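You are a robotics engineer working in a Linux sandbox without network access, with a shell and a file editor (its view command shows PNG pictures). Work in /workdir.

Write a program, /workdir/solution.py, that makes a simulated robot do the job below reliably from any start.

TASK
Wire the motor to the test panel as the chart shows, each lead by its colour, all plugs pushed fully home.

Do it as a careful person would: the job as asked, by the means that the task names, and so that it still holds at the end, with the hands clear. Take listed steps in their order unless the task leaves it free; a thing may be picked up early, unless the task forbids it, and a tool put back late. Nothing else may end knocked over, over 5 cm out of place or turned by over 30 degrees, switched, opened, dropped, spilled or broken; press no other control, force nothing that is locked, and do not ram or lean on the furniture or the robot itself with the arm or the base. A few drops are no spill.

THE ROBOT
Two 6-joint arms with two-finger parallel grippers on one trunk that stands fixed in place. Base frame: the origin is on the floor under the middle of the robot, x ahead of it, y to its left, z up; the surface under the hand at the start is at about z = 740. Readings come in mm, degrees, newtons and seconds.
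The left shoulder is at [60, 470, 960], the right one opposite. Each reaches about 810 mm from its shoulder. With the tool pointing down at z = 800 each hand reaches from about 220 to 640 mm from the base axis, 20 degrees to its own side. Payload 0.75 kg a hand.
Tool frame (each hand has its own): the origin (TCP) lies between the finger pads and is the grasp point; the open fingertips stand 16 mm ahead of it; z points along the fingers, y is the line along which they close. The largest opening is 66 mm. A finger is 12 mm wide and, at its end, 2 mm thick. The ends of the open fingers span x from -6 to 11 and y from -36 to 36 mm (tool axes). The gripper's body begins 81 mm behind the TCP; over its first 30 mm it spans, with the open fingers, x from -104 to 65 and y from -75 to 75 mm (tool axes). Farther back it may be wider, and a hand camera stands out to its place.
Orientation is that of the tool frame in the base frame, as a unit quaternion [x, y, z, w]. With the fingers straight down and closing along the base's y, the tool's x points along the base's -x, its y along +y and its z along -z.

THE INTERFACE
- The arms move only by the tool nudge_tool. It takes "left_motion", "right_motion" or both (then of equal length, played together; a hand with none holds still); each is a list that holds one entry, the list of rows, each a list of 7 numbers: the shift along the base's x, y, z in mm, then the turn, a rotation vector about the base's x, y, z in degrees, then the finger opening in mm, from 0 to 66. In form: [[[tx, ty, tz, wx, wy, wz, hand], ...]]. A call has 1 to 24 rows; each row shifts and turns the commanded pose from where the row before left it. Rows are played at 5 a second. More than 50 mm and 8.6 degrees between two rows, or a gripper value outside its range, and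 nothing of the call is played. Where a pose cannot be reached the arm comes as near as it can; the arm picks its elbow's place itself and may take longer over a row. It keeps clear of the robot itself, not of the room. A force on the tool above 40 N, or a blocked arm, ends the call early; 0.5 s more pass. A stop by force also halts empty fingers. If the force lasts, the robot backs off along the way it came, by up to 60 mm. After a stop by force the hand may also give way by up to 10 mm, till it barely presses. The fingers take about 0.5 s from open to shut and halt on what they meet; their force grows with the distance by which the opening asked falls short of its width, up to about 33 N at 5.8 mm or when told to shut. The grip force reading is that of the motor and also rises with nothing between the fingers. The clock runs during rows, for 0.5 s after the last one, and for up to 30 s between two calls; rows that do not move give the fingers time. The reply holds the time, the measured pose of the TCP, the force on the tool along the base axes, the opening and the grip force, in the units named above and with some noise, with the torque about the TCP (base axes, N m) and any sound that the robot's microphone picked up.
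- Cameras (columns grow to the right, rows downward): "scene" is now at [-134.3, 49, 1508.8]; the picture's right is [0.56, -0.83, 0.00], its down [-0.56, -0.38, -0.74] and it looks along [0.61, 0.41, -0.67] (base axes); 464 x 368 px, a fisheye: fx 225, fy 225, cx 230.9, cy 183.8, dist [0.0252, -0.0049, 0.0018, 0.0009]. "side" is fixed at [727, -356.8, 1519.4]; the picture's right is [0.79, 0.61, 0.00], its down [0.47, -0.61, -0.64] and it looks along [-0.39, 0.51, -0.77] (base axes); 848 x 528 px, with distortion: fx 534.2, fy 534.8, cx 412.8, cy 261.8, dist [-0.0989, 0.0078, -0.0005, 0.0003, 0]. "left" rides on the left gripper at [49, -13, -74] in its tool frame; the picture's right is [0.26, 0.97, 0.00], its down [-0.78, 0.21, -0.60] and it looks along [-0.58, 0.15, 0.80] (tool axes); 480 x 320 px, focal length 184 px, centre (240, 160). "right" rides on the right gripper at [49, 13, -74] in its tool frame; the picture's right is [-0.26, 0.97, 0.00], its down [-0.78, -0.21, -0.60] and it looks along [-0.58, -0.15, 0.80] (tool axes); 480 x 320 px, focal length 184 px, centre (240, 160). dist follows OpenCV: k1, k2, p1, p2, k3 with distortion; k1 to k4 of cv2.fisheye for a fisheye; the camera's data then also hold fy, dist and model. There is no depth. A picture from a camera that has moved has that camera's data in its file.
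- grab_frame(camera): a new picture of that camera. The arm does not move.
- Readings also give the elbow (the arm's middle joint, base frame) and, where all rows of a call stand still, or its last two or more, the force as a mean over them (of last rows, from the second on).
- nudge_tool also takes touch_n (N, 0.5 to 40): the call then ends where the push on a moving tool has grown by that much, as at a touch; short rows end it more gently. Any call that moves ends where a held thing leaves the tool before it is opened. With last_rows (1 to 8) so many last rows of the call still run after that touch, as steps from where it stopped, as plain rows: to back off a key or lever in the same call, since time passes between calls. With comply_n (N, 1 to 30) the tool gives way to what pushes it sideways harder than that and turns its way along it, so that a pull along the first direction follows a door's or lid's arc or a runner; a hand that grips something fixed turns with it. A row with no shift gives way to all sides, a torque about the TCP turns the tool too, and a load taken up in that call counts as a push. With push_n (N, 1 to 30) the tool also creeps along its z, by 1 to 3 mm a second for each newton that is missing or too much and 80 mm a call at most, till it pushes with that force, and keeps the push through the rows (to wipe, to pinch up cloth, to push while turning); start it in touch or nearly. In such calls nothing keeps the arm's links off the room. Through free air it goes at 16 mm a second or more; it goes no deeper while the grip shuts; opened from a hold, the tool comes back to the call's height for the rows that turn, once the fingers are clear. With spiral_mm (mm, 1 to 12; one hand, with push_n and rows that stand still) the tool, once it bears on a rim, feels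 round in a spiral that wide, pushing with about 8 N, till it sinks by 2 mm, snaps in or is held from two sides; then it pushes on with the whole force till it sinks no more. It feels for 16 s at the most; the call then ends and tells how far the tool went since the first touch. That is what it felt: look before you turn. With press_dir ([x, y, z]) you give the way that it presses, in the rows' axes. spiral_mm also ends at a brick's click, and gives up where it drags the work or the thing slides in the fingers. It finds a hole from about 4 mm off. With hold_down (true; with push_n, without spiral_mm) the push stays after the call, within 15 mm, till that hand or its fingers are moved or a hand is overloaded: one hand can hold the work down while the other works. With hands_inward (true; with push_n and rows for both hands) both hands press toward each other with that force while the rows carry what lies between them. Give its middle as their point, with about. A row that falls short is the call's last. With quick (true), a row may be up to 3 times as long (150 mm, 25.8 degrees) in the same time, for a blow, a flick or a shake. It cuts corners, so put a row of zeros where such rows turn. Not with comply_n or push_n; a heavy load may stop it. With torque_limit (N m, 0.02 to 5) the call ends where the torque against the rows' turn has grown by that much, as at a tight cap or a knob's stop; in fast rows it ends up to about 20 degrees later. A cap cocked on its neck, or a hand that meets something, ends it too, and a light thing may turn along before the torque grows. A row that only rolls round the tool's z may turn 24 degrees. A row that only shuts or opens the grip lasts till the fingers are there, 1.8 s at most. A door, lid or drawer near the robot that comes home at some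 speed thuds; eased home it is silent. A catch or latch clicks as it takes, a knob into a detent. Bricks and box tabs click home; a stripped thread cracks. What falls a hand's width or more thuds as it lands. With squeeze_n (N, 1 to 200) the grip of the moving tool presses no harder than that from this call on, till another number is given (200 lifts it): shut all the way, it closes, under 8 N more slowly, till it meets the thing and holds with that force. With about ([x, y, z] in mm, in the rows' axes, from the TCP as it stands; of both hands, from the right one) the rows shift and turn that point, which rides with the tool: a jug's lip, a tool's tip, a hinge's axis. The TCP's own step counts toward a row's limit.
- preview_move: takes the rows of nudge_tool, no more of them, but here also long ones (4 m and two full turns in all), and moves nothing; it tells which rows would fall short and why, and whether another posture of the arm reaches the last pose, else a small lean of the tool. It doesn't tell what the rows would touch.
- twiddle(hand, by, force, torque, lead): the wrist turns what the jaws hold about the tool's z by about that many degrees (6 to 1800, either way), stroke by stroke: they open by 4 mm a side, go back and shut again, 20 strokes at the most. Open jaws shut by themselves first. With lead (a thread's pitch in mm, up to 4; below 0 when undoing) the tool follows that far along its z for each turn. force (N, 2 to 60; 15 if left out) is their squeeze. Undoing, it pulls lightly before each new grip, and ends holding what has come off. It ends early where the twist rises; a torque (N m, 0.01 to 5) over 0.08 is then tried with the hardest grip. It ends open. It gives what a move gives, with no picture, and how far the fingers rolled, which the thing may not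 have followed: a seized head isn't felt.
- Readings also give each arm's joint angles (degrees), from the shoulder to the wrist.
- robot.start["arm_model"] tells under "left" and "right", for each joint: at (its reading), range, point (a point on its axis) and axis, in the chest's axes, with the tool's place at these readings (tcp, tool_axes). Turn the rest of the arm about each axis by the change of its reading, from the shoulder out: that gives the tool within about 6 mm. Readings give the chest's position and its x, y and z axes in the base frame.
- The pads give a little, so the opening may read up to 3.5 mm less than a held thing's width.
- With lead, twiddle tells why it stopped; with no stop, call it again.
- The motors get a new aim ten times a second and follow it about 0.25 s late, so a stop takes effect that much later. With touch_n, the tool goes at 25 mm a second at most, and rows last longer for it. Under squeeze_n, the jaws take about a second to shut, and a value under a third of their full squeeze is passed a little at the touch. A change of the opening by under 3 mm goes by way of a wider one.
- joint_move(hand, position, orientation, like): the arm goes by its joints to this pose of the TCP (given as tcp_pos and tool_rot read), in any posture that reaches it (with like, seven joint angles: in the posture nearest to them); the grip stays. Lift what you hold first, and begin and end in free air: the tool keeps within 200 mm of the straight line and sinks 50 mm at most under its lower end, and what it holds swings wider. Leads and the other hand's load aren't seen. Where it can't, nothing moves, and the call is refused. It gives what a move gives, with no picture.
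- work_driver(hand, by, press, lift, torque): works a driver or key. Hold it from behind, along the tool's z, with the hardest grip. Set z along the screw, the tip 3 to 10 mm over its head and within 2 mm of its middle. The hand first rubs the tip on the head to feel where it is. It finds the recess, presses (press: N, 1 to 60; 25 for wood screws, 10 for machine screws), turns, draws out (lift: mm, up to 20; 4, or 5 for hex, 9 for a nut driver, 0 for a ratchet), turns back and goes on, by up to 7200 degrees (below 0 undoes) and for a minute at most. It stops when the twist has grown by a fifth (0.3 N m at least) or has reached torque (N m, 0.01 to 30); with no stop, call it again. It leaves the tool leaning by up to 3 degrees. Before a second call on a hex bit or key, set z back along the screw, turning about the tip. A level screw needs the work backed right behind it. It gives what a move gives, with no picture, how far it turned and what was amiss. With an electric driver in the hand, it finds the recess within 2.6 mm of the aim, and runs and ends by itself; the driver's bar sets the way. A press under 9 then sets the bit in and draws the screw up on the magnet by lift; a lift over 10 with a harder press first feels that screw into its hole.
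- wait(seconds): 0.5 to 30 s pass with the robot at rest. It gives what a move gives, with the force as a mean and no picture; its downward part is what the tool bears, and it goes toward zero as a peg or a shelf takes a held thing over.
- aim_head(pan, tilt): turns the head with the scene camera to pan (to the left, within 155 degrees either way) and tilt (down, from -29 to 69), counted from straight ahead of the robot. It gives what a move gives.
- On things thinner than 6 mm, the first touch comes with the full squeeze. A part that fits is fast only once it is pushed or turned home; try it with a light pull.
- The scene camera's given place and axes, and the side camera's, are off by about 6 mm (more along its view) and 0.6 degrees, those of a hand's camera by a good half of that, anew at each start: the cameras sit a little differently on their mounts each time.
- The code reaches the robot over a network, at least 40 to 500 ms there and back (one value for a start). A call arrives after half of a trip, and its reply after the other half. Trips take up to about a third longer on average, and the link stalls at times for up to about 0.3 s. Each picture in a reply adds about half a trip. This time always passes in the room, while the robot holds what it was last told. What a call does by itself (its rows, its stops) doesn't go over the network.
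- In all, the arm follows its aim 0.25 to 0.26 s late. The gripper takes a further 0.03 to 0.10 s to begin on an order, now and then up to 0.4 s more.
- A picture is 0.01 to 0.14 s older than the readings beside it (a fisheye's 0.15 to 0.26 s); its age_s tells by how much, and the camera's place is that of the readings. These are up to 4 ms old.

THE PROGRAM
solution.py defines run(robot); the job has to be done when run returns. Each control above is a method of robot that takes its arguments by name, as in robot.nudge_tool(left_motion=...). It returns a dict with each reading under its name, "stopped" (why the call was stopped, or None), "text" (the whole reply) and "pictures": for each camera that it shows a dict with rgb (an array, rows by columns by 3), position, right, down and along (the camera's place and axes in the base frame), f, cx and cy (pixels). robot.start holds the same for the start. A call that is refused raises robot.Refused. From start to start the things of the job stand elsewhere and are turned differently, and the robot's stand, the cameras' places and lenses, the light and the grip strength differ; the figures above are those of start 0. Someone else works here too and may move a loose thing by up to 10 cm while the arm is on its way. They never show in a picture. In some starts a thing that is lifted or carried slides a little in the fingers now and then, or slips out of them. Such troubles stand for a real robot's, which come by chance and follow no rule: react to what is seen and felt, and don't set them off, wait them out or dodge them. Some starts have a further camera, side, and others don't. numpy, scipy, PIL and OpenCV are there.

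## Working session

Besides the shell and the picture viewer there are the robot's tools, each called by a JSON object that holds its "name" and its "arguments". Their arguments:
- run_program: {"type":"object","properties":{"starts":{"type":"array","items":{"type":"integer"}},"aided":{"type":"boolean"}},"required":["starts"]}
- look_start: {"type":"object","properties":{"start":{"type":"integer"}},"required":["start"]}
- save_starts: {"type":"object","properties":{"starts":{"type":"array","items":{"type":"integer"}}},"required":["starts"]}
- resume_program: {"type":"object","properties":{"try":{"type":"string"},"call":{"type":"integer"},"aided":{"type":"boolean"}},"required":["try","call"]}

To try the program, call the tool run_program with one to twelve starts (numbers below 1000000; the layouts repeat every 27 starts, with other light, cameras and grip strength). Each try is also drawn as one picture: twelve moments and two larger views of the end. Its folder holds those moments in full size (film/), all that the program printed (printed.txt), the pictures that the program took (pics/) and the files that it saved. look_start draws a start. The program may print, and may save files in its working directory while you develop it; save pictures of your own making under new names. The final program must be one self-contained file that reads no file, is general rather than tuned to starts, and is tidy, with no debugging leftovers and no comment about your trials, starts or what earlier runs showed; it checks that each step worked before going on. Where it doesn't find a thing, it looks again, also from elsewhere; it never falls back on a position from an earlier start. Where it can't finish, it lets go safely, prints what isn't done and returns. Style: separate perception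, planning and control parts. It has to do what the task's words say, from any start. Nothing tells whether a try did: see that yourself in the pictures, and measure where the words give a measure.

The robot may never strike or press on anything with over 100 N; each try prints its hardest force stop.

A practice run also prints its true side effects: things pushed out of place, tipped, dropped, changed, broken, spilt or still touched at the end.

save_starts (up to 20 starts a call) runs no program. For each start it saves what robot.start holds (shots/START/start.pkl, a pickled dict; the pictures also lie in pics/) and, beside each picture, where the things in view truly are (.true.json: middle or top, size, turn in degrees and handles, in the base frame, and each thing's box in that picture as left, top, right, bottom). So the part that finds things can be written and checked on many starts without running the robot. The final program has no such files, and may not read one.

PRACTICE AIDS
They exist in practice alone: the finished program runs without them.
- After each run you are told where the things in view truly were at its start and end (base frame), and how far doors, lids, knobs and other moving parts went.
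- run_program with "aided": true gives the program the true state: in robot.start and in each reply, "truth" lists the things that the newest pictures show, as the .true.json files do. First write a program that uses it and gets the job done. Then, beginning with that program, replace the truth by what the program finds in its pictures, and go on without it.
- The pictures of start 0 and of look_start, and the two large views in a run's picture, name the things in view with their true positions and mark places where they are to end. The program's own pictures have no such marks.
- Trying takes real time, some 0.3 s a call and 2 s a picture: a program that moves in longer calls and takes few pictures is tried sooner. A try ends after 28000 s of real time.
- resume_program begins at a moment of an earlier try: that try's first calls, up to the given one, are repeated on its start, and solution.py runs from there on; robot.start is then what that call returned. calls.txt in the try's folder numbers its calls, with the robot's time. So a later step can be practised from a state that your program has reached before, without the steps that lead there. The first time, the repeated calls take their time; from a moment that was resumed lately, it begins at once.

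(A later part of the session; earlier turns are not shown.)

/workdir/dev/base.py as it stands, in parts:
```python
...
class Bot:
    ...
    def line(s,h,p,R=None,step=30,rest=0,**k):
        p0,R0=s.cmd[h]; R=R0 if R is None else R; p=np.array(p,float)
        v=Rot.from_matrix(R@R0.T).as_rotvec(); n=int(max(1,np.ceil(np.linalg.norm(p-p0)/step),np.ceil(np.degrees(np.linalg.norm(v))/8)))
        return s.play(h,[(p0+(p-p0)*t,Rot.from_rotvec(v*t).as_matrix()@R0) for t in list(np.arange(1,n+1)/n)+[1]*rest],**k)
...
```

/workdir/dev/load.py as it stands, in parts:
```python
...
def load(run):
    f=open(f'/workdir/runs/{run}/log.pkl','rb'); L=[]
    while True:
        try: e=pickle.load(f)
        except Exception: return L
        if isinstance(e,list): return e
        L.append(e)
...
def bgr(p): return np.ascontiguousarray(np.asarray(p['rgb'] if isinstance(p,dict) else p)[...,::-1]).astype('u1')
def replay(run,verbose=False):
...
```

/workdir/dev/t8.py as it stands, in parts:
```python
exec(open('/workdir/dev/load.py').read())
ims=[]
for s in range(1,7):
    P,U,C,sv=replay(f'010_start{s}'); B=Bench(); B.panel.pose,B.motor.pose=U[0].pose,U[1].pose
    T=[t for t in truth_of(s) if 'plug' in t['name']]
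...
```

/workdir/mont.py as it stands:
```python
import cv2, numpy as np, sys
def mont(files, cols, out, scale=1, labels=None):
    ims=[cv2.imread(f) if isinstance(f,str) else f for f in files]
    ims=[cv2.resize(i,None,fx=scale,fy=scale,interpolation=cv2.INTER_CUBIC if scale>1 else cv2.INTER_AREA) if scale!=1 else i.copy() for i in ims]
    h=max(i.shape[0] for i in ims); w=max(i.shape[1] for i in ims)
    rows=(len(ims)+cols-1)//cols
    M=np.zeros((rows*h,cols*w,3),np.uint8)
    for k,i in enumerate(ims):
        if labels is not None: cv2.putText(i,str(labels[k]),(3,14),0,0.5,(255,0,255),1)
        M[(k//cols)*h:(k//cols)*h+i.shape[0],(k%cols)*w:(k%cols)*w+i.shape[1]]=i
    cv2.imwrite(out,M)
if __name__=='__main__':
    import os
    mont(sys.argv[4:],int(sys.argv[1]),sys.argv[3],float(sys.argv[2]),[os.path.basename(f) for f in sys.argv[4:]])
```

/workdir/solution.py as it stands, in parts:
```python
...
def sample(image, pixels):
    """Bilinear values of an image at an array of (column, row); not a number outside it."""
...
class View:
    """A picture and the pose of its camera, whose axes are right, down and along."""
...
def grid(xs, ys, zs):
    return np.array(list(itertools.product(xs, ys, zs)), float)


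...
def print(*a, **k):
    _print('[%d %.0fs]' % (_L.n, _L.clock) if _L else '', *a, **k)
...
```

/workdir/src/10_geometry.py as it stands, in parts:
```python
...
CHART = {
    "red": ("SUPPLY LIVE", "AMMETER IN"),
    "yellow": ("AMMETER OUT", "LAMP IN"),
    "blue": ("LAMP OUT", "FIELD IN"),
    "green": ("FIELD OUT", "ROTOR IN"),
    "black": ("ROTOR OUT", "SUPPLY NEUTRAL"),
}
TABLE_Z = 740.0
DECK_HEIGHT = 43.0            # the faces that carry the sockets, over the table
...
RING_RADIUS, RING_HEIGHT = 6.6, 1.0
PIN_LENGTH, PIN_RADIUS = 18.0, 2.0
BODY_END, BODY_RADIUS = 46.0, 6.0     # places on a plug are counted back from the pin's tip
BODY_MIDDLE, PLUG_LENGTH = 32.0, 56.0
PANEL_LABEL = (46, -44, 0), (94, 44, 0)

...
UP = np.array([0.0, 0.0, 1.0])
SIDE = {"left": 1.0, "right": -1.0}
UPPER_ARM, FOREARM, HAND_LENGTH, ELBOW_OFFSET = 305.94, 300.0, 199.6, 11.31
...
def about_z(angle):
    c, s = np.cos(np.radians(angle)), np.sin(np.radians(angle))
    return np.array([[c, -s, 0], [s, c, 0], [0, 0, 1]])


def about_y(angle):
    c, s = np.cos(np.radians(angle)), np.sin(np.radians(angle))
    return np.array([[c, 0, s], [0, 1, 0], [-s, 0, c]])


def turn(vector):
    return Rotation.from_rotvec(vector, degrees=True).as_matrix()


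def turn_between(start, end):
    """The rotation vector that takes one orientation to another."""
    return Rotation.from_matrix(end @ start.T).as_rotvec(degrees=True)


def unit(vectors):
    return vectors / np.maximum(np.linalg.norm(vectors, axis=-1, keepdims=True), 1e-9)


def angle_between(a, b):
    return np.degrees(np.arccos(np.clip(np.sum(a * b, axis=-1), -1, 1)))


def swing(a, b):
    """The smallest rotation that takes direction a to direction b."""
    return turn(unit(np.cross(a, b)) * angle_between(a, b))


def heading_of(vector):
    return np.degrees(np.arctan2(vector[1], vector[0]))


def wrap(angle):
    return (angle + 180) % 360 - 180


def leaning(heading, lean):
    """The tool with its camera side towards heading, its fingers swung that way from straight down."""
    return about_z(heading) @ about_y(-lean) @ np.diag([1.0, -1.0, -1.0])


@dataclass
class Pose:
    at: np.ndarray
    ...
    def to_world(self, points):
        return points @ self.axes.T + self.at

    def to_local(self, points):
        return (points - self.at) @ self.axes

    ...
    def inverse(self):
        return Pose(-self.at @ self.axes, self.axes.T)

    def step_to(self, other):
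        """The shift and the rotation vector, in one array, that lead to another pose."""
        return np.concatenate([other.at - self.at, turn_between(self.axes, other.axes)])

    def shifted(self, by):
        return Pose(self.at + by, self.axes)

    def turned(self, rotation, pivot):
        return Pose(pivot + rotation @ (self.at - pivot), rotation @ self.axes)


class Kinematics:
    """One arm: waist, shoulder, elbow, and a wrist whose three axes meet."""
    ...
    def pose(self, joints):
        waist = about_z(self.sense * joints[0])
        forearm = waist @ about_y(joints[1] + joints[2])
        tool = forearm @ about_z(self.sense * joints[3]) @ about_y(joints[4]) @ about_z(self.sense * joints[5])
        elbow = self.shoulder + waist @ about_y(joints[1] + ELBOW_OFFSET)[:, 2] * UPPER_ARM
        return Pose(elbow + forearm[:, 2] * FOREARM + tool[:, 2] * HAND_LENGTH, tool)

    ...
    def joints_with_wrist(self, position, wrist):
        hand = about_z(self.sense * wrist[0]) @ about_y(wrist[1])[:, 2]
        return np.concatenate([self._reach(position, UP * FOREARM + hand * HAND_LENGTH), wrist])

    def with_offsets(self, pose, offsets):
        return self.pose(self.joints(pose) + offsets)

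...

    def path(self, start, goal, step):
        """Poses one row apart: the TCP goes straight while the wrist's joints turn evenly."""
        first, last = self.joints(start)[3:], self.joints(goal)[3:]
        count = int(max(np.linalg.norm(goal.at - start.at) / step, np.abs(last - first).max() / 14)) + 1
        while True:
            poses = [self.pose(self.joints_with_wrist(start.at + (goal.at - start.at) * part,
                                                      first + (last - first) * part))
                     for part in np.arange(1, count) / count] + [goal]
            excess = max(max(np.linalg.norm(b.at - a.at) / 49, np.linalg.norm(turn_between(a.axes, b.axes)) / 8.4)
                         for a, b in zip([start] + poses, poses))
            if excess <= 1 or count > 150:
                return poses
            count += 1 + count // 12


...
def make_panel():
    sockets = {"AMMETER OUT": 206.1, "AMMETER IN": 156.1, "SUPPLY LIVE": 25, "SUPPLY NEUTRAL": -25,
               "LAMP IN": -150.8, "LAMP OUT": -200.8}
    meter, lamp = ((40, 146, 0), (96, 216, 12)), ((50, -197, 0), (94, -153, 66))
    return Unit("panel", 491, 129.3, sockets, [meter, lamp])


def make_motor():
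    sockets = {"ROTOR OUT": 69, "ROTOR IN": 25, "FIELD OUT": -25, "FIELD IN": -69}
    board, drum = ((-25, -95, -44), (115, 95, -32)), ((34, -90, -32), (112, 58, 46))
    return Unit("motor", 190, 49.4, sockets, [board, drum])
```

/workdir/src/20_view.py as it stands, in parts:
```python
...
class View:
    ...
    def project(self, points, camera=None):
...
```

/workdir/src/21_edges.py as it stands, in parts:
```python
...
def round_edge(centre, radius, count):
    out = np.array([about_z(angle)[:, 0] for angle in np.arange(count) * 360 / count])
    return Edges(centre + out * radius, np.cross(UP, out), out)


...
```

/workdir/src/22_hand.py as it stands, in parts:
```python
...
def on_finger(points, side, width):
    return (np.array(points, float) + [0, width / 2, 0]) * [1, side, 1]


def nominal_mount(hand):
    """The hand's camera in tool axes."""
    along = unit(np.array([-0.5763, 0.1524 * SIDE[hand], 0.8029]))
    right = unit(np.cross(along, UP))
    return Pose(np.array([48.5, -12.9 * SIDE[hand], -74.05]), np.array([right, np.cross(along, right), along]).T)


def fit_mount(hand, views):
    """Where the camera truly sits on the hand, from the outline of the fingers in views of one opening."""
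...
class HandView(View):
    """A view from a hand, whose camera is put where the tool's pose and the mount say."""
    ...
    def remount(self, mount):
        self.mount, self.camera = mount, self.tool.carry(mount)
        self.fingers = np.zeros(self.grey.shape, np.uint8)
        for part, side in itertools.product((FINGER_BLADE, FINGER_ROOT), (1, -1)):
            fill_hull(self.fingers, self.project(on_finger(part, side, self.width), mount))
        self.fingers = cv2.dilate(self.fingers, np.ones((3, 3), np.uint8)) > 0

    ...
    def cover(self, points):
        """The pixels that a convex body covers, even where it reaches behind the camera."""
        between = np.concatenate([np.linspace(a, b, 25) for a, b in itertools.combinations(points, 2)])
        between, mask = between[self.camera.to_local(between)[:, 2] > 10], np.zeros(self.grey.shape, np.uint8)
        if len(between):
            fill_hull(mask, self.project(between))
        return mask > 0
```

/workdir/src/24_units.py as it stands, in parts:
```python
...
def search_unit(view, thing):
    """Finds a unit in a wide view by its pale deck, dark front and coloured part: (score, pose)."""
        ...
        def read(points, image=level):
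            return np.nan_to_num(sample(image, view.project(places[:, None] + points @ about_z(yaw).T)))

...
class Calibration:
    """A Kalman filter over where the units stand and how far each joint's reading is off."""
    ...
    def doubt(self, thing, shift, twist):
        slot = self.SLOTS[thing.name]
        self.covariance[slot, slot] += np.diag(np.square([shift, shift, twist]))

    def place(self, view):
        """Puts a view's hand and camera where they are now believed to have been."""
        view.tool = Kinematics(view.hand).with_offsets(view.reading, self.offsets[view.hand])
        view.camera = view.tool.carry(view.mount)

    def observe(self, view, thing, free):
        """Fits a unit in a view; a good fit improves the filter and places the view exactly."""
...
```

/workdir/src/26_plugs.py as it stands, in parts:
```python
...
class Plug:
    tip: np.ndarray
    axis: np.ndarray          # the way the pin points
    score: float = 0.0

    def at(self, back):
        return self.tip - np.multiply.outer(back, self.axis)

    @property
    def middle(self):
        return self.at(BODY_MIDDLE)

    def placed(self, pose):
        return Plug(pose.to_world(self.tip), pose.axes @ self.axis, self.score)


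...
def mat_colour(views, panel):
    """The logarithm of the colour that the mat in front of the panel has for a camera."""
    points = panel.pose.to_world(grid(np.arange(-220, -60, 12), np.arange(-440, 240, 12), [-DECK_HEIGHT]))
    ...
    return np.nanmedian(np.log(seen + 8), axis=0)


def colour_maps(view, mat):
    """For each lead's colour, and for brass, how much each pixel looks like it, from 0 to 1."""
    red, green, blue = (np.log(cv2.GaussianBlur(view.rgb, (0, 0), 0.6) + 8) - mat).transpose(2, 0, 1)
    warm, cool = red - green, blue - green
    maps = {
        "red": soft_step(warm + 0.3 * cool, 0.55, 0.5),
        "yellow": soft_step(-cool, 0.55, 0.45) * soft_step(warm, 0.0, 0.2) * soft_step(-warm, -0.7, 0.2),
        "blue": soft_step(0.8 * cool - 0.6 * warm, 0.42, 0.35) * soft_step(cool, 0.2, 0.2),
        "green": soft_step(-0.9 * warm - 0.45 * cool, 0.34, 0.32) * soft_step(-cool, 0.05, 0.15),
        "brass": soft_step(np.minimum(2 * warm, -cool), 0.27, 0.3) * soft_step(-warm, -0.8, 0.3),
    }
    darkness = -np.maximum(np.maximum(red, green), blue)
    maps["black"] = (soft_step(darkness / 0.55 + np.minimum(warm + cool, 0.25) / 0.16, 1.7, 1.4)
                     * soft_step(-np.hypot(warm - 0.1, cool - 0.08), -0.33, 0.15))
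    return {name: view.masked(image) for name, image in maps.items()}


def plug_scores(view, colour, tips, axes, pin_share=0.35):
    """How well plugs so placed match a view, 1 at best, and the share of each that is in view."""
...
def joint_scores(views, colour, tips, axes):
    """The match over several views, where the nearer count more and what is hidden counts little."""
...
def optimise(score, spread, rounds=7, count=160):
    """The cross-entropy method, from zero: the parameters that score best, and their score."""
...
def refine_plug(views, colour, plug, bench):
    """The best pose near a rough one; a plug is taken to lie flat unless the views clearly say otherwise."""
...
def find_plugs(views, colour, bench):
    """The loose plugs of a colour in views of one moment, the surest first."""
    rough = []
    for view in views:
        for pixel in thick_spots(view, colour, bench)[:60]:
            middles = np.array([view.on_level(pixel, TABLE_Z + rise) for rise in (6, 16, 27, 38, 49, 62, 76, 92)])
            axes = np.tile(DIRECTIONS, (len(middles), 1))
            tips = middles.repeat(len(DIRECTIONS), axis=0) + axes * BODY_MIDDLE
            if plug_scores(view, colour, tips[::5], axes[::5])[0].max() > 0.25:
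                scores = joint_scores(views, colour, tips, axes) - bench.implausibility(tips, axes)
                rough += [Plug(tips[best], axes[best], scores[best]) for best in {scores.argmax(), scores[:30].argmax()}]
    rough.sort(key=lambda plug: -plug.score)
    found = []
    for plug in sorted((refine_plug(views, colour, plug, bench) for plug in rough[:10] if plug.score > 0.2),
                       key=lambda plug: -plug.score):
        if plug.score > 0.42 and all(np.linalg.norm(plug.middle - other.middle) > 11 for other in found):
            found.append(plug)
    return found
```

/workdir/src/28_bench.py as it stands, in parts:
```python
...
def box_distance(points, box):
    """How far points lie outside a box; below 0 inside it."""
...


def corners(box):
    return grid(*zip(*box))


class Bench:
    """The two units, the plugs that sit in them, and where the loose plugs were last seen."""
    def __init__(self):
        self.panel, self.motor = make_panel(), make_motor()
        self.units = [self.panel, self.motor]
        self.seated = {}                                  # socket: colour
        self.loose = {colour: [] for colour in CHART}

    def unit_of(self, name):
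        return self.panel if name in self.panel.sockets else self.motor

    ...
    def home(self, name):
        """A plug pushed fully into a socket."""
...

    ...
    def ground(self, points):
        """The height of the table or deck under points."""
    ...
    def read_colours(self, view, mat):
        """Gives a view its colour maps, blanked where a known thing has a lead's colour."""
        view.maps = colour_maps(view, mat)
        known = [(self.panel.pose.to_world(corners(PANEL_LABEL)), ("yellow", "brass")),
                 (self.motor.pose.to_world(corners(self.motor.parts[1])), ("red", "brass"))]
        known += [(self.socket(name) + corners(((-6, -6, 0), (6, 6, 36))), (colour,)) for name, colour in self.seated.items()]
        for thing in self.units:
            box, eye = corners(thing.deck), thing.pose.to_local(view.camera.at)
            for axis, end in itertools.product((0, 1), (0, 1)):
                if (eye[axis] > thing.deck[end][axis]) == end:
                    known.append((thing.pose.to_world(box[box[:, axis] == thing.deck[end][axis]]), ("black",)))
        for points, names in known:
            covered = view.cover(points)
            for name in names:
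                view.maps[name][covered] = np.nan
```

View /workdir/tmp/a.png

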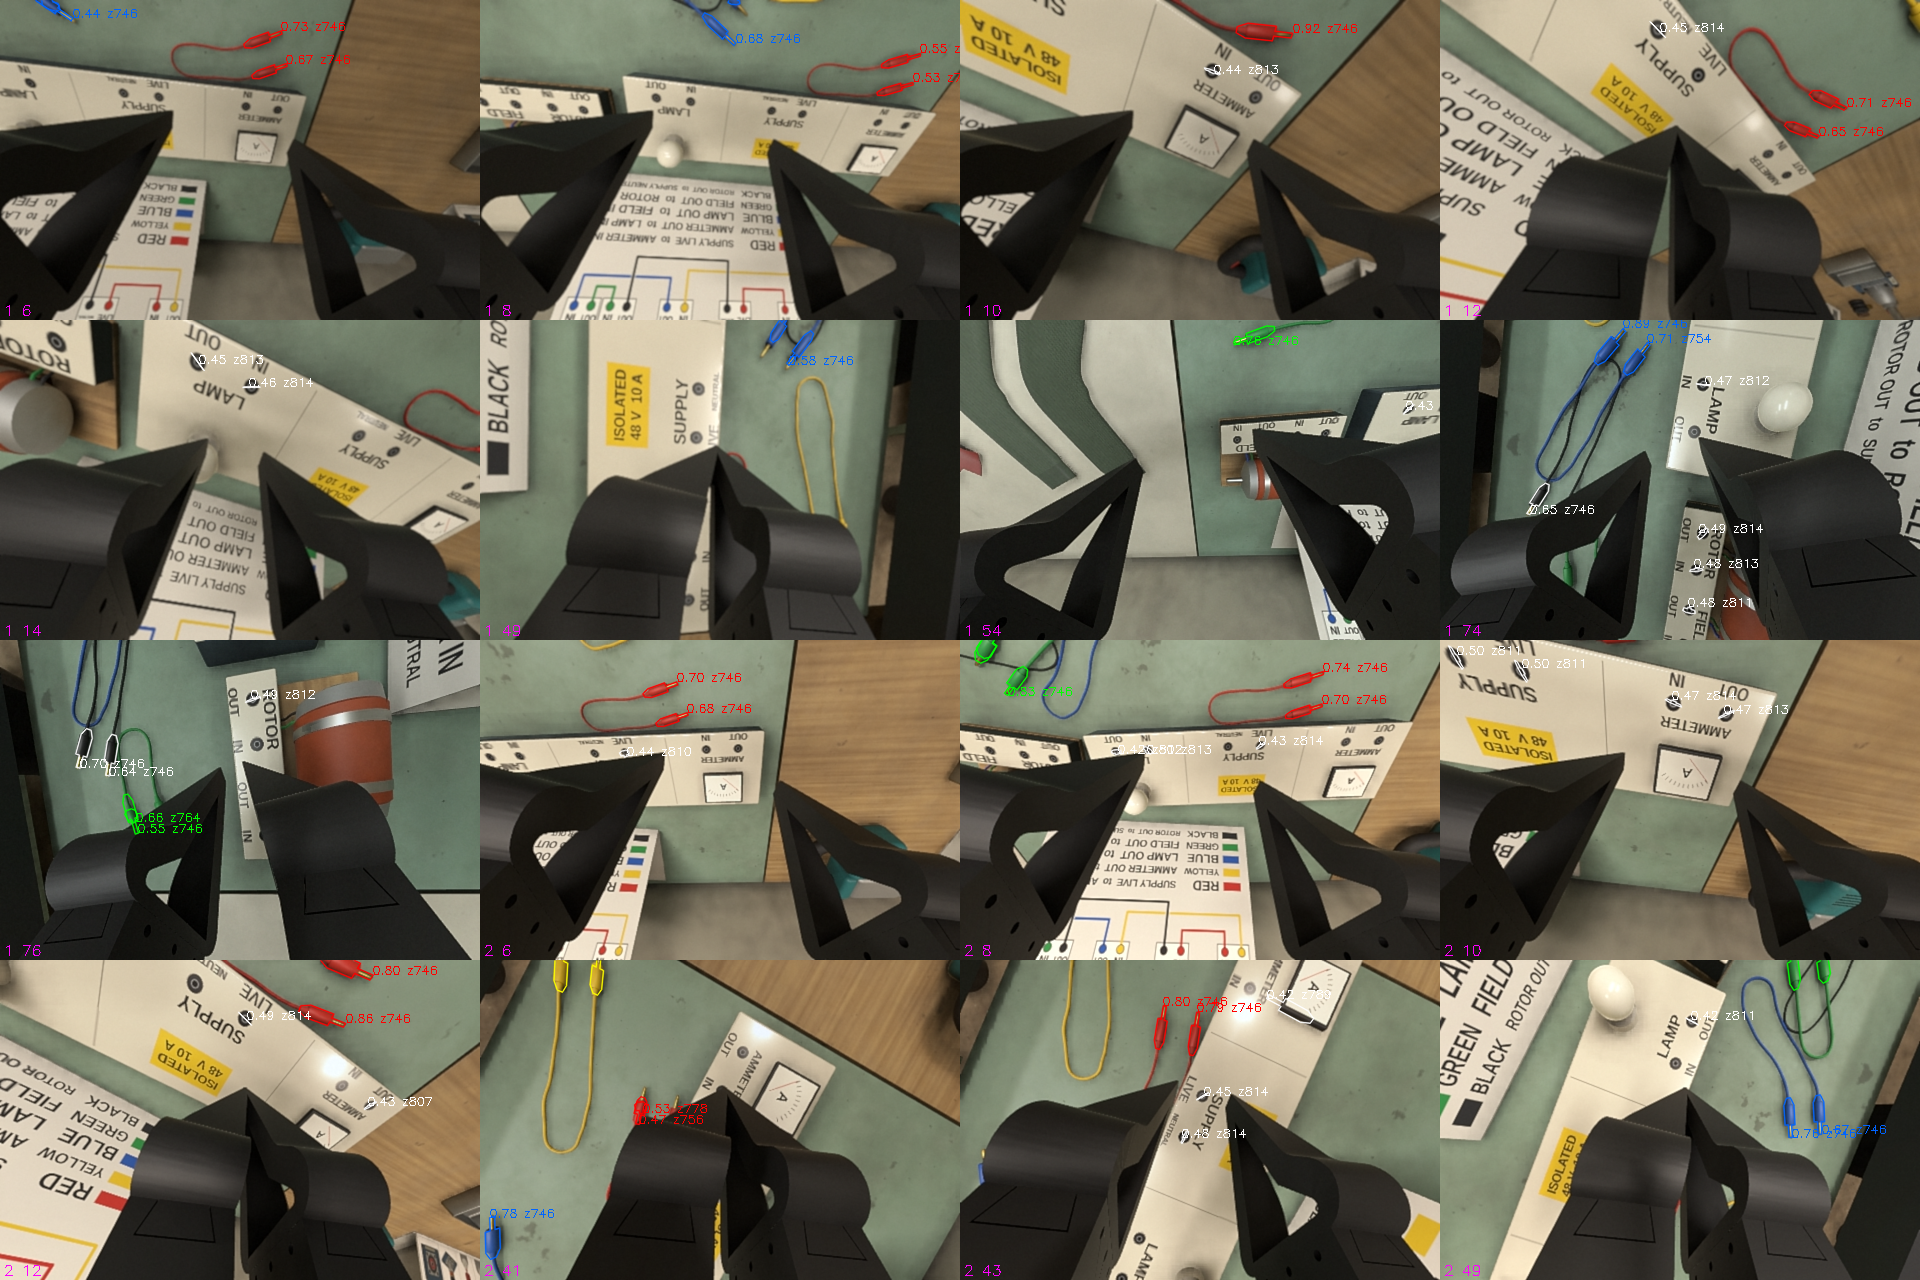

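```bash
cd /workdir; cat > dev/t9.py <<'E'
exec(open('/workdir/dev/load.py').read())
ims=[]
for s,ids in ((4,(10,30,44,46,69,77)),(6,(62,71,75))):
    P,U,C,sv=replay(f'010_start{s}')
    for p in P:
        if p['i'] not in ids: continue
        v=p['v']; im=bgr(p['pic'])
        for u in U:
            for b in u.parts+([PANEL_LABEL] if u is U[0] else []):
                c=corners(b)
                for i,j in itertools.combinations(range(8),2):
                    if (c[i]!=c[j]).sum()==1:
                        q=v.project(u.pose.to_world(c[[i,j]]))
                        if np.abs(q).max()<3000: cv2.line(im,*map(tuple,np.round(q).astype(int)),(255,0,255),1)
        ims.append(im[:230])
mont(ims,3,'tmp/a.png')
E
python3 dev/t9.py
```

```text
(no output)
```

View /workdir/tmp/a.png

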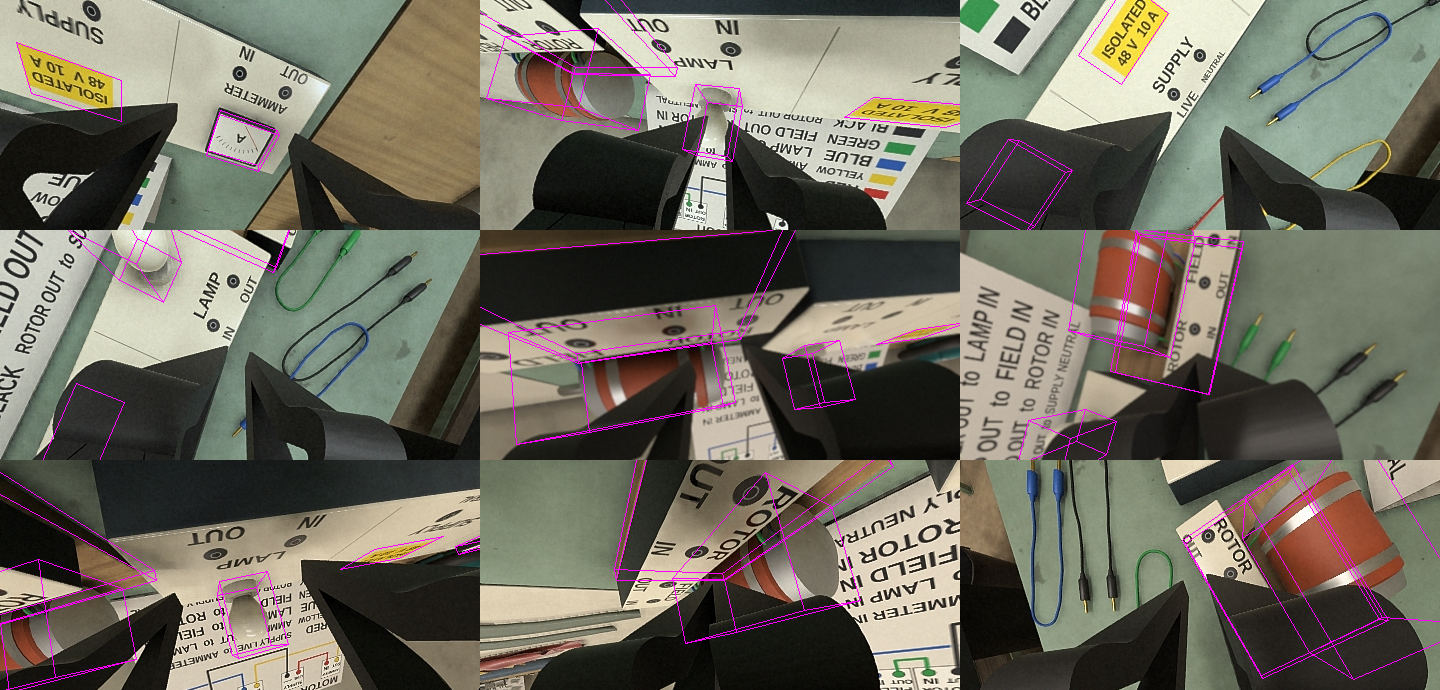

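```bash
cd /workdir; python3 - <<'E'
p='/workdir/src/10_geometry.py'; s=open(p).read()
s=s.replace('(46, -44, 0), (94, 44, 0)','(46, -45, 0), (103, 45, 0)').replace('((40, 146, 0), (96, 216, 12))','((37, 143, 0), (97, 216, 12))').replace('((-25, -95, -44), (115, 95, -32))','((-30, -96, -43), (118, 96, -31))')
a=s.index('    def path(self'); b=s.index('@dataclass\nclass Unit')
s=s[:a]+'''    def path(self, start, goal, step=45.0):
        """Poses about a row apart: the TCP goes straight while the wrist's joints turn evenly."""
        first, last = self.joints(start)[3:], self.joints(goal)[3:]

        def poses(count):
            return [self.pose(self.joints_with_wrist(start.at + (goal.at - start.at) * part, first + (last - first) * part))
                    for part in np.arange(1, count) / count] + [goal]
        rough = poses(6)
        sharpest = max(np.linalg.norm(turn_between(a.axes, b.axes)) for a, b in zip([start] + rough, rough))
        return poses(int(max(np.linalg.norm(goal.at - start.at) / step, np.abs(last - first).max() / 14, sharpest * 0.75)) + 1)


'''+s[b:]
s=s.replace('''    def with_offsets(self''','''    def forearm(self, pose):
        """Points along the middle of the forearm."""
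        joints = self.joints(pose)
        way = about_z(self.sense * joints[0]) @ about_y(joints[1] + joints[2])[:, 2]
        return pose.at - pose.axes[:, 2] * HAND_LENGTH - np.outer([0, 100, 200], way)

    def with_offsets(self''')
s+='''

ARMS = {hand: Kinematics(hand) for hand in SIDE}
'''
s=s.replace('''

ARMS = {hand: Kinematics(hand) for hand in SIDE}
''','').replace('@dataclass\nclass Unit','KINEMATICS = {hand: Kinematics(hand) for hand in SIDE}\n\n\n@dataclass\nclass Unit')
open(p,'w').write(s)
p='/workdir/src/24_units.py'; s=open(p).read()
s=s.replace('Kinematics(view.hand)','KINEMATICS[view.hand]'); open(p,'w').write(s)
p='/workdir/src/26_plugs.py'; s=open(p).read()
s=s.replace('0.45 * cool, 0.34, 0.32)','0.45 * cool, 0.4, 0.4)')
s=s.replace("if plug.score > 0.42 and",'if plug.score > (0.52 if colour == "black" else 0.44) and')
s+='''

def fit_hold(view, colour, hold, doubt):
    """A held plug in tool axes, from a view and from how it was thought to sit; doubt scales the search."""
    across = np.cross(hold.axis, [0.0, 1.0, 0.0])
    spread = np.array([3.0 * doubt, 1.0 * doubt, 0.3, 0.04 * doubt, 0.015])

    def model(trials):
        axes = unit(hold.axis + trials[:, 3:4] * across + trials[:, 4:] * [0, 1, 0] - [0, hold.axis[1], 0])
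        middles = hold.middle * [1, 0, 1] + trials[:, :3] @ np.array([hold.axis, across, [0, 1, 0]])
        return middles + axes * BODY_MIDDLE, axes

    def match(trials):
        tips, axes = model(trials)
        score, seen = plug_scores(view, colour, view.tool.to_world(tips), axes @ view.tool.axes.T, pin_share=0.55)
        return score / (0.3 + 0.7 * seen)

    found, _ = optimise(lambda trials: match(trials) - 0.012 * np.log1p((trials / spread) ** 2).sum(axis=1), 1.5 * spread, 9)
    return Plug(*(part[0] for part in model(found[None])), match(found[None])[0])


def crowding(views, colour, plug):
    """How much of the room that the fingers need round a plug is taken by leads, from 0 to 1."""
    side = unit(np.cross(plug.axis + [1e-3, 0, 0], UP))
    along = plug.at(np.arange(22.0, 50, 4))
    beside = np.concatenate([along + side * out - UP * 3 for out in (-13, -10, 10, 13)])
    shares = [max(np.nan_to_num(sample(view.maps[name], view.project(points))).mean()
                  for name in CHART for points in ((beside,) if name == colour else (beside, along)))
              for view in views]
    return float(np.mean(shares))
'''
s=s.replace("    score: float = 0.0\n","    score: float = 0.0\n    crowding: float = 0.0\n").replace("            found.append(plug)\n","            plug.crowding = crowding(views, colour, plug)\n            found.append(plug)\n")
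open(p,'w').write(s)
p='/workdir/src/28_bench.py'; s=open(p).read()
s=s.replace('''("red", "brass"))]
''','''("red", "brass", "black")),
                 (self.panel.pose.to_world(corners(self.panel.parts[0])), ("black",))]
        known += [(round_edge(self.socket(name), 7.5, 8).points, ("black",)) for name in self.free_sockets]
''')
s=s.replace('''        self.loose = {colour: [] for colour in CHART}
''','''        self.loose = {colour: [] for colour in CHART}
        self.cells = grid(np.arange(190, 700, 4), np.arange(-560, 620, 4), [TABLE_Z + 3])
        self.covered = np.zeros(len(self.cells))          # how much of a lead each cell of the table last showed
''')
s+='''
    def note_leads(self, view):
        leads = np.fmax.reduce([view.maps[colour] for colour in CHART])
        seen = sample(leads, view.project(self.cells))
        steep = unit(self.cells - view.camera.at)[:, 2] < -0.7
        self.covered = np.where(np.isfinite(seen) & steep, seen, self.covered)

    def clutter(self, point, radius):
        """The share of the table round a point that leads were last seen to cover."""
        near = np.abs(self.cells[:, :2] - point[:2]).max(axis=1) < radius
        return self.covered[near].mean() if near.any() else 1.0
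'''
open(p,'w').write(s)
E
cat > src/30_planning.py <<'E'


# ======================================================================================
# Planning
# ======================================================================================

ROBOT_SLAB = (-400, -700, 770), (180, 700, 837)
CHART_ROOM = (140, -600, -45), (400, 300, 235)          # in the panel's frame
FINGER_TIP = np.array([(8.4, 0, 16), (8.4, 2, 16), (-1.3, 0, 16), (-1.3, 2, 16)])
FINGER_HULL = np.array([(12, 10, -2), (-8, 10, -2), (16.6, 20, -25), (-16, 20, -25), (16.6, 4, -25), (-16, 4, -25),
                        (27.5, 27, -46), (27.5, 5, -46), (-26, 27, -52), (-26, 7, -52), (0, 27, -45),
                        (20, 27, -70), (-24, 27, -70)])
HAND_HULL = np.concatenate([grid([-28, 0, 28], np.linspace(-75, 75, 9), [-81, -108]),
                            grid([48], [-36, -12, 12, 36], [-72]), grid([65], [-36, -12, 12, 36], [-85, -110]),
                            *(grid([x], [-21, 0, 21], [z]) for x, z in ((-55, -88), (-80, -90), (-104, -96), (-114, -117))),
                            grid([-35, 35], [-35, 35], [-140, -175])])
CRUISE_Z = 925.0
GRIP_PLACE = 25.0             # the fingertips hold a plug no nearer to its tip than this
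PARKED = {hand: Pose(np.array([330.0, 520.0 * side, 1000.0]), leaning(180, 0)) for hand, side in SIDE.items()}

# The short leads go first and the outermost sockets last, so that no lead lies across an empty socket.
WIRING_ORDER = [("red", CHART["red"]), ("red", CHART["red"]), ("green", CHART["green"]), ("green", CHART["green"]),
                ("blue", ("LAMP OUT",)), ("black", ("ROTOR OUT",)), ("yellow", ("LAMP IN",)),
                ("black", ("SUPPLY NEUTRAL",)), ("yellow", ("AMMETER OUT",)), ("blue", ("FIELD IN",))]


def room_round(bench, points):
    """How far points are from the nearest hard thing other than the table."""
    distances = [box_distance(points, ROBOT_SLAB), box_distance(bench.panel.pose.to_local(points), CHART_ROOM)]
    for thing in bench.units:
        local = thing.pose.to_local(points)
        distances += [box_distance(local, box) for box in (thing.deck, *thing.parts)]
    distances += [box_distance(points - bench.socket(name), ((-7, -7, 0), (7, 7, 42))) for name in bench.seated]
    return np.min(distances, axis=0)


def hand_points(tool, opening):
    """Points on the fingertips, the rest of the fingers, and the gripper's body."""
    tips, fingers = (np.concatenate([on_finger(part, side, opening) for side in (1, -1)]) for part in (FINGER_TIP, FINGER_HULL))
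    return [tool.to_world(part) for part in (tips, fingers, HAND_HULL)]


def clearance(bench, hand, tool, opening):
    """The room left round the hand beyond its margins; only the fingertips may touch the table."""
    parts = hand_points(tool, opening) + [KINEMATICS[hand].forearm(tool)]
    points, margins = np.concatenate(parts), np.repeat([1.0, 1.5, 7.0, 42.0], [len(part) for part in parts])
    over_table = points[:, 2] - TABLE_Z + np.where(margins > 2, 0, 12)
    return (np.minimum(room_round(bench, points), over_table) - margins).min()


def snagging(bench, points):
    """How deep points reach into the room where the leads arch over the seated plugs."""
    return max([0.0] + [-box_distance(points - bench.socket(name), ((-40, -32, 0), (25, 32, 95))).min() for name in bench.seated])


def strain(bench, hand, tool, opening):
    """What a pose costs for being near a joint's limit or near things; infinite where it can't be taken."""
    leeway = KINEMATICS[hand].leeway(tool)
    room = clearance(bench, hand, tool, opening) if leeway > 4 else -1
    if room < 0:
        return np.inf
    return (max(0, 14 - leeway) / 6 + max(0, 5 - room) / 4
            + snagging(bench, np.concatenate(hand_points(tool, opening))) / 25)


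def wrist_travel(hand, start, goal):
    return np.abs(KINEMATICS[hand].joints(goal) - KINEMATICS[hand].joints(start))[3:].max()


def cheapest(options, extra):
    """Of (cost, option) pairs the one that costs least once extra(option), which is never negative, is added."""
    best = np.inf, None
    for cost, option in sorted(options, key=lambda pair: pair[0]):
        if cost >= best[0]:
            break
        total = cost + extra(option)
        if total < best[0]:
            best = total, option
    return best


def plan_route(bench, hand, start, goal, opening, lowest=CRUISE_Z):
    """Poses to pass on the way to a goal: up, across at a height where the way is clear, and down."""
    kinematics = KINEMATICS[hand]

    def route(height, back):
        ends = [end.shifted(UP * max(0, height - end.at[2]) - [back, 0, 0]) for end in (start, goal)]
        for index, end in enumerate(ends):
            inward = unit((kinematics.shoulder - end.at) * [1, 1, 0])
            while kinematics.joints(ends[index])[2] < 28:
                ends[index] = ends[index].shifted(inward * 5)
        return ends + [goal]

    def trouble(option):
        poses = kinematics.path(*route(*option)[:2], step=25)
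        room = min(clearance(bench, hand, pose, opening) for pose in poses)
        points = np.concatenate([part for pose in poses[:-1] or poses for part in hand_points(pose, opening)])
        return 5 * max(0, 12 - room) + snagging(bench, points - UP * 15) / 8

    options = [(rise / 50 + back / 30, (lowest + rise, back)) for rise in (0, 40, 80, 130) for back in (0, 70)]
    return route(*cheapest(options, trouble)[1])


def plan_look(bench, hand, start, target, eye, headings=range(0, 360, 30)):
    """A pose whose camera, from about target + eye, sees the target just over the fingertips: (cost, pose)."""
    mount, inward = nominal_mount(hand), unit((KINEMATICS[hand].shoulder - target) * [1, 1, 0])
    ray, options = mount.axes @ unit(np.array([0.0, -0.36, 1.0])), []
    for heading, nearer in itertools.product(headings, (0, 70, 140)):
        place, upright = eye + inward * nearer, leaning(heading, 18)
        axes = swing(upright @ ray, unit(-place)) @ upright
        tool = Pose(target + place - axes @ mount.at, axes)
        options.append((nearer / 50 + wrist_travel(hand, start, tool) / 150, tool))
    return cheapest(options, lambda tool: strain(bench, hand, tool, 66))


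@dataclass
class Grasp:
    hand: str
    tool: Pose
    hold: Plug                # the plug in tool axes, once the fingers have shut
    opening: float
    onward: np.ndarray        # the way the hand comes in
    style: tuple              # slant, roll and skew
    direct: bool = False      # whether the plug can go from this grasp into its socket


def make_hold(slant, depth=BODY_RADIUS):
    """A plug at slant degrees to the fingers, whose tips reach depth beyond its axis."""
    axis = about_y(slant)[:, 2]
    through = -about_y(slant)[:, 0]
    return Plug(axis * ((FINGER_TIP @ axis).max() + GRIP_PLACE) + through * ((FINGER_TIP @ through).max() - depth), axis)


def make_grasp(bench, hand, plug, style, opening):
    """The fingers slant towards the pin, roll about the plug, and may come askew, turning it as they shut."""
    slant, roll, skew = style
    axis = about_z(skew) @ plug.axis
    level = unit(np.cross(axis, UP)) if abs(axis[2]) < 0.97 else unit(np.cross(axis, [-1.0, 0.0, 0.0]))
    closing = turn(axis * roll) @ level
    axes = np.array([np.cross(closing, axis), closing, axis]).T @ about_y(-slant)
    for depth in np.arange(8.0, 1.9, -0.5):
        hold = make_hold(slant, depth)
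        tool = Pose(plug.middle - axes @ hold.middle, axes)
        tips = hand_points(tool, 16)[0]
        if tips[:, 2].min() > bench.ground(plug.middle) - 0.3:
            onward = unit(-UP + closing * closing[2] + axes[:, 2] * abs(axis[2]) * 1.5)
            return Grasp(hand, tool, hold, opening, onward, style)
    return None


def grasp_strain(bench, grasp):
    cost = strain(bench, grasp.hand, grasp.tool, grasp.opening)
    for back in (25, 65):
        if cost < np.inf:
            cost = max(cost, strain(bench, grasp.hand, grasp.tool.shifted(-grasp.onward * back), grasp.opening))
    return cost


def plan_grasp(bench, plug, socket, hands=tuple(SIDE), shunned=()):
    """The best grasp of a plug that is bound for a socket: (cost, grasp)."""
    options, lying = [], plug.middle[2] - bench.ground(plug.middle) < BODY_RADIUS + 5
    rolls = (0, 12, -12, 22, -22, 30, -30) if lying else range(-90, 91, 15)
    for hand in hands:
        inserting = plan_insertion(bench, hand, make_hold(50), socket)[0]
        for style in itertools.product((42, 50, 56, 62, 75, 90, 105, 120), rolls, (0, 12, -12, 24, -24) if lying else (0,)):
            slant, roll, skew = style
            direct = slant < 65 and inserting < np.inf
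            cost = abs(slant - 50) / 7 + inserting if direct else 7 + abs(slant - 80) / 40
            cost += (roll / (17 if lying else 70)) ** 2 + (skew / 18) ** 2 + 2 * shunned.count((hand, style))
            options += [(cost, (hand, style, 24.0, direct)), (cost + 0.7, (hand, style, 18.0, direct))]

    def grasp_of(option):
        grasp = make_grasp(bench, option[0], plug, option[1], option[2])
        if grasp:
            grasp.direct = option[3]
        return grasp

    def extra(option):
        grasp = grasp_of(option)
        return grasp_strain(bench, grasp) if grasp else np.inf

    cost, option = cheapest(options, extra)
    return cost, option and grasp_of(option)


def choose_plug(bench, plugs, sockets, shunned=()):
    """Which plug goes to which socket, and by which grasp; the lead's other plug should be dragged little."""
    best = np.inf, None
    for plug, socket in itertools.product(plugs, sockets):
        cost, grasp = plan_grasp(bench, plug, socket, shunned=shunned)
        cost += 8 * plug.crowding + 6 * max(0, 0.65 - plug.score)
        cost += sum(np.linalg.norm((other.at(110.0) - bench.socket(socket))[:2]) / 50 for other in plugs if other is not plug)
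        if cost < best[0]:
            best = cost, (plug, socket, grasp)
    return best[1]


def upright_pose(hold, tip, heading):
    """The tool that stands a held plug on its tip, with the camera's side towards heading."""
    axes = leaning(heading, -np.degrees(np.arctan2(hold.axis[0], hold.axis[2])))
    axes = swing(axes @ hold.axis, -UP) @ axes
    return Pose(tip - axes @ hold.tip, axes)


def plan_insertion(bench, hand, hold, socket, start=None):
    """The heading from which a hand best puts a held plug into a socket: (cost, heading)."""
    square, tip = heading_of(-bench.unit_of(socket).pose.axes[:, 0]), bench.home(socket).tip

    def extra(heading):
        tool = upright_pose(hold, tip, heading)
        cost = max(strain(bench, hand, tool, 22), strain(bench, hand, tool.shifted(UP * 45), 12))
        if start is not None:
            cost += angle_between(start.axes[:, 1], tool.axes[:, 1]) / 60
        return cost + max(0, 25 - KINEMATICS[hand].joints(tool)[4]) / 12

    return cheapest([((aside / 50) ** 2, square + aside) for aside in range(-70, 71, 10)], extra)


def plan_put_down(bench, hand, start, hold, colour, socket):
    """The pose that lays a held plug on a clear part of the table, from where it can go into its socket."""
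    held, goal, front = hold.placed(start), bench.socket(socket), bench.panel.pose.at[0]
    anchors = [bench.socket(name) for name in CHART[colour] if name in bench.seated]
    inserters = [other for other in SIDE if plan_insertion(bench, other, make_hold(50), socket)[1] is not None]
    options = []
    for middle in grid(np.arange(max(265, front - 240), front - 50, 20), np.arange(-440, 560, 25), [TABLE_Z + BODY_RADIUS]):
        cost = np.linalg.norm((middle - held.middle)[:2]) / 120 + np.linalg.norm((middle - goal)[:2]) / 250
        for anchor in anchors:
            slack = max(125, *(np.linalg.norm((place - anchor)[:2]) for place in (held.middle, goal)))
            cost += max(0, np.linalg.norm((middle - anchor)[:2]) - slack) / 8
        if cost < 6:
            cost += 25 * bench.clutter(middle, 26)
            options += [(cost + abs(twist) / 80, (middle, heading_of(held.axis) + twist)) for twist in range(-160, 161, 20)]

    def laid(option):
        axis = about_z(option[1])[:, 0]
        axes = leaning(option[1], 90 - np.degrees(np.arctan2(hold.axis[0], hold.axis[2])))
        return Plug(option[0] + axis * BODY_MIDDLE, axis), Pose(option[0] - axes @ hold.middle, axes)

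    def extra(option):
        plug, tool = laid(option)
        cost = strain(bench, hand, tool, 26)
        if cost == np.inf or room_round(bench, plug.tip) < 15:
            return np.inf
        return cost + min([np.inf] + [np.mean([min(6, grasp_strain(bench, make_grasp(bench, other, plug, (50, 0, skew), 26)))
                                               for skew in (-15, 0, 15)]) for other in inserters])

    option = cheapest(options, extra)[1]
    return option and laid(option)[1]
E
cat > src/40_arm.py <<'E'


# ======================================================================================
# Control: one arm
# ======================================================================================

# How far each joint trails its command when it turns forward and backward, and a swing that frees it.
LAG_FORWARD = np.array([0.15, 0.9, -1.0, 1.4, 0.7, -0.3])
LAG_BACKWARD = np.array([-0.1, -1.6, -2.0, 0.0, 0.0, -1.2])
FREEING_SWING = np.array([1.3, 4.0, 3.2, 2.4, 2.4, 2.4])


@dataclass
class Outcome:
    stopped: str = ""
    heard: str = ""


class Arm:
    """Moves one hand.  Its poses are true ones: the offsets of the joints' readings are allowed for."""

    def __init__(self, robot, hand, offsets):
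        self.robot, self.hand, self.offsets = robot, hand, offsets
        self.kinematics = KINEMATICS[hand]
        self._read(robot.start)
        self.sent, self.opening = self.reading, float(np.clip(self.width, 0, 66))
        self.way = np.ones(6)

    def _read(self, reply):
        self.reading = Pose(np.array(reply[self.hand + "_tcp_pos"], float),
                            Rotation.from_quat(reply[self.hand + "_tool_rot"]).as_matrix())
        self.force = np.array(reply[self.hand + "_force"], float)
        self.width = reply[self.hand + "_width"]

    @property
    def pose(self):
        return self.kinematics.with_offsets(self.reading, self.offsets)

    @property
    def command(self):
        """Where the hand was last told to be, which the soft joints only roughly follow."""
        return self.kinematics.with_offsets(self.sent, self.offsets)

    def play(self, poses, opening=None, **options):
        """Commands the poses one after the other, five a second."""
        self.opening = self.opening if opening is None else float(opening)
        poses, rows = [self.kinematics.with_offsets(pose, -self.offsets) for pose in poses], []
        for before, after in zip([self.sent] + poses, poses):
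            step = before.step_to(after)
            count = int(max(np.linalg.norm(step[:3]) / 49.5, np.linalg.norm(step[3:]) / 8.5)) + 1
            rows += [[*map(float, step / count), self.opening]] * count
        outcome = Outcome()
        while rows and not outcome.stopped:
            reply = self.robot.nudge_tool(**{self.hand + "_motion": [rows[:24]]}, **options)
            self._read(reply)
            outcome.heard += str(reply.get("heard") or "")
            outcome.stopped = reply["stopped"] or "".join(key for key in reply if "out of reach" in key)
            for row in rows[:24]:
                self.sent = Pose(self.sent.at + row[:3], turn(row[3:6]) @ self.sent.axes)
            rows = rows[24:]
        if outcome.stopped:
            self.sent = self.reading
        return outcome

    def shift(self, by, step=25.0, **options):
        start, count = self.command, int(np.linalg.norm(by) / step + 0.999) or 1
        return self.play([start.shifted(by * part) for part in np.arange(1, count + 1) / count], **options)

    def grip(self, opening):
        return self.play([self.command], opening)

    def travel(self, goals, step=45.0, **options):
        poses = [self.command]
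        for goal in goals:
            if np.abs(poses[-1].step_to(goal)).max() > 0.5:
                poses += self.kinematics.path(poses[-1], goal, step)
        return self.play(poses[1:] or poses, **options)

    def arrive(self, goal, onward, **options):
        """Brings the hand itself to the goal, each joint turning the way it has to go on along onward."""
        joints = self.kinematics.joints(goal)
        self.way = np.where(self.kinematics.joints(goal.shifted(onward)) >= joints - 1e-4, 1.0, -1.0)
        aim = joints + np.where(self.way > 0, LAG_FORWARD, LAG_BACKWARD)
        swings = [self.kinematics.pose(aim - self.way * FREEING_SWING * part) for part in (1, 1, 0.55, 0.28, 0.1, 0)]
        return self.play(self.kinematics.path(self.command, swings[0], 30) + swings[1:], **options)

    def trim(self, point, target, onward, tolerance):
        """After arrive, brings a point of the tool onto the line that runs along onward through the target.

        A joint that has gone too far is swung back and comes again, so that its friction stays as it was.
        """
        for _ in range(4):
            pose = self.pose
            miss, joints = target - pose.to_world(point), self.kinematics.joints(pose)
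            if np.linalg.norm(miss - onward * (miss @ onward)) < tolerance:
                break
            miss = miss - onward * np.clip(miss @ onward, -2, 0)
            errors = [self.kinematics.joints_with_wrist(pose.at + miss + onward * ahead, joints[3:]) - joints
                      for ahead in (0, -1.5, 1.5)]
            error = min(errors, key=lambda turns: (turns * self.way < -0.04) @ FREEING_SWING)
            overshot = self.way * (error * self.way < -0.04)
            aim = self.kinematics.joints(self.command) + error - 0.05 * overshot
            poses = ([aim - overshot * FREEING_SWING * part for part in (1, 1, 0.55, 0.28, 0.12, 0.04)]
                     if overshot.any() else [aim - error / 2])
            if self.play([self.kinematics.pose(joints) for joints in poses + [aim]]).stopped:
                break
            note('   trim', self.hand, 'was', miss, 'now', target - self.pose.to_world(point), overshot[:3])  # dev

    def relax(self):
        """Takes the command back to where the hand is, so that it presses no more."""
        joints = self.kinematics.joints(self.pose) + (LAG_FORWARD + LAG_BACKWARD) / 2
        return self.play([self.kinematics.pose(joints)])
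E
cat > src/50_task.py <<'E'


# ======================================================================================
# Control: the job
# ======================================================================================

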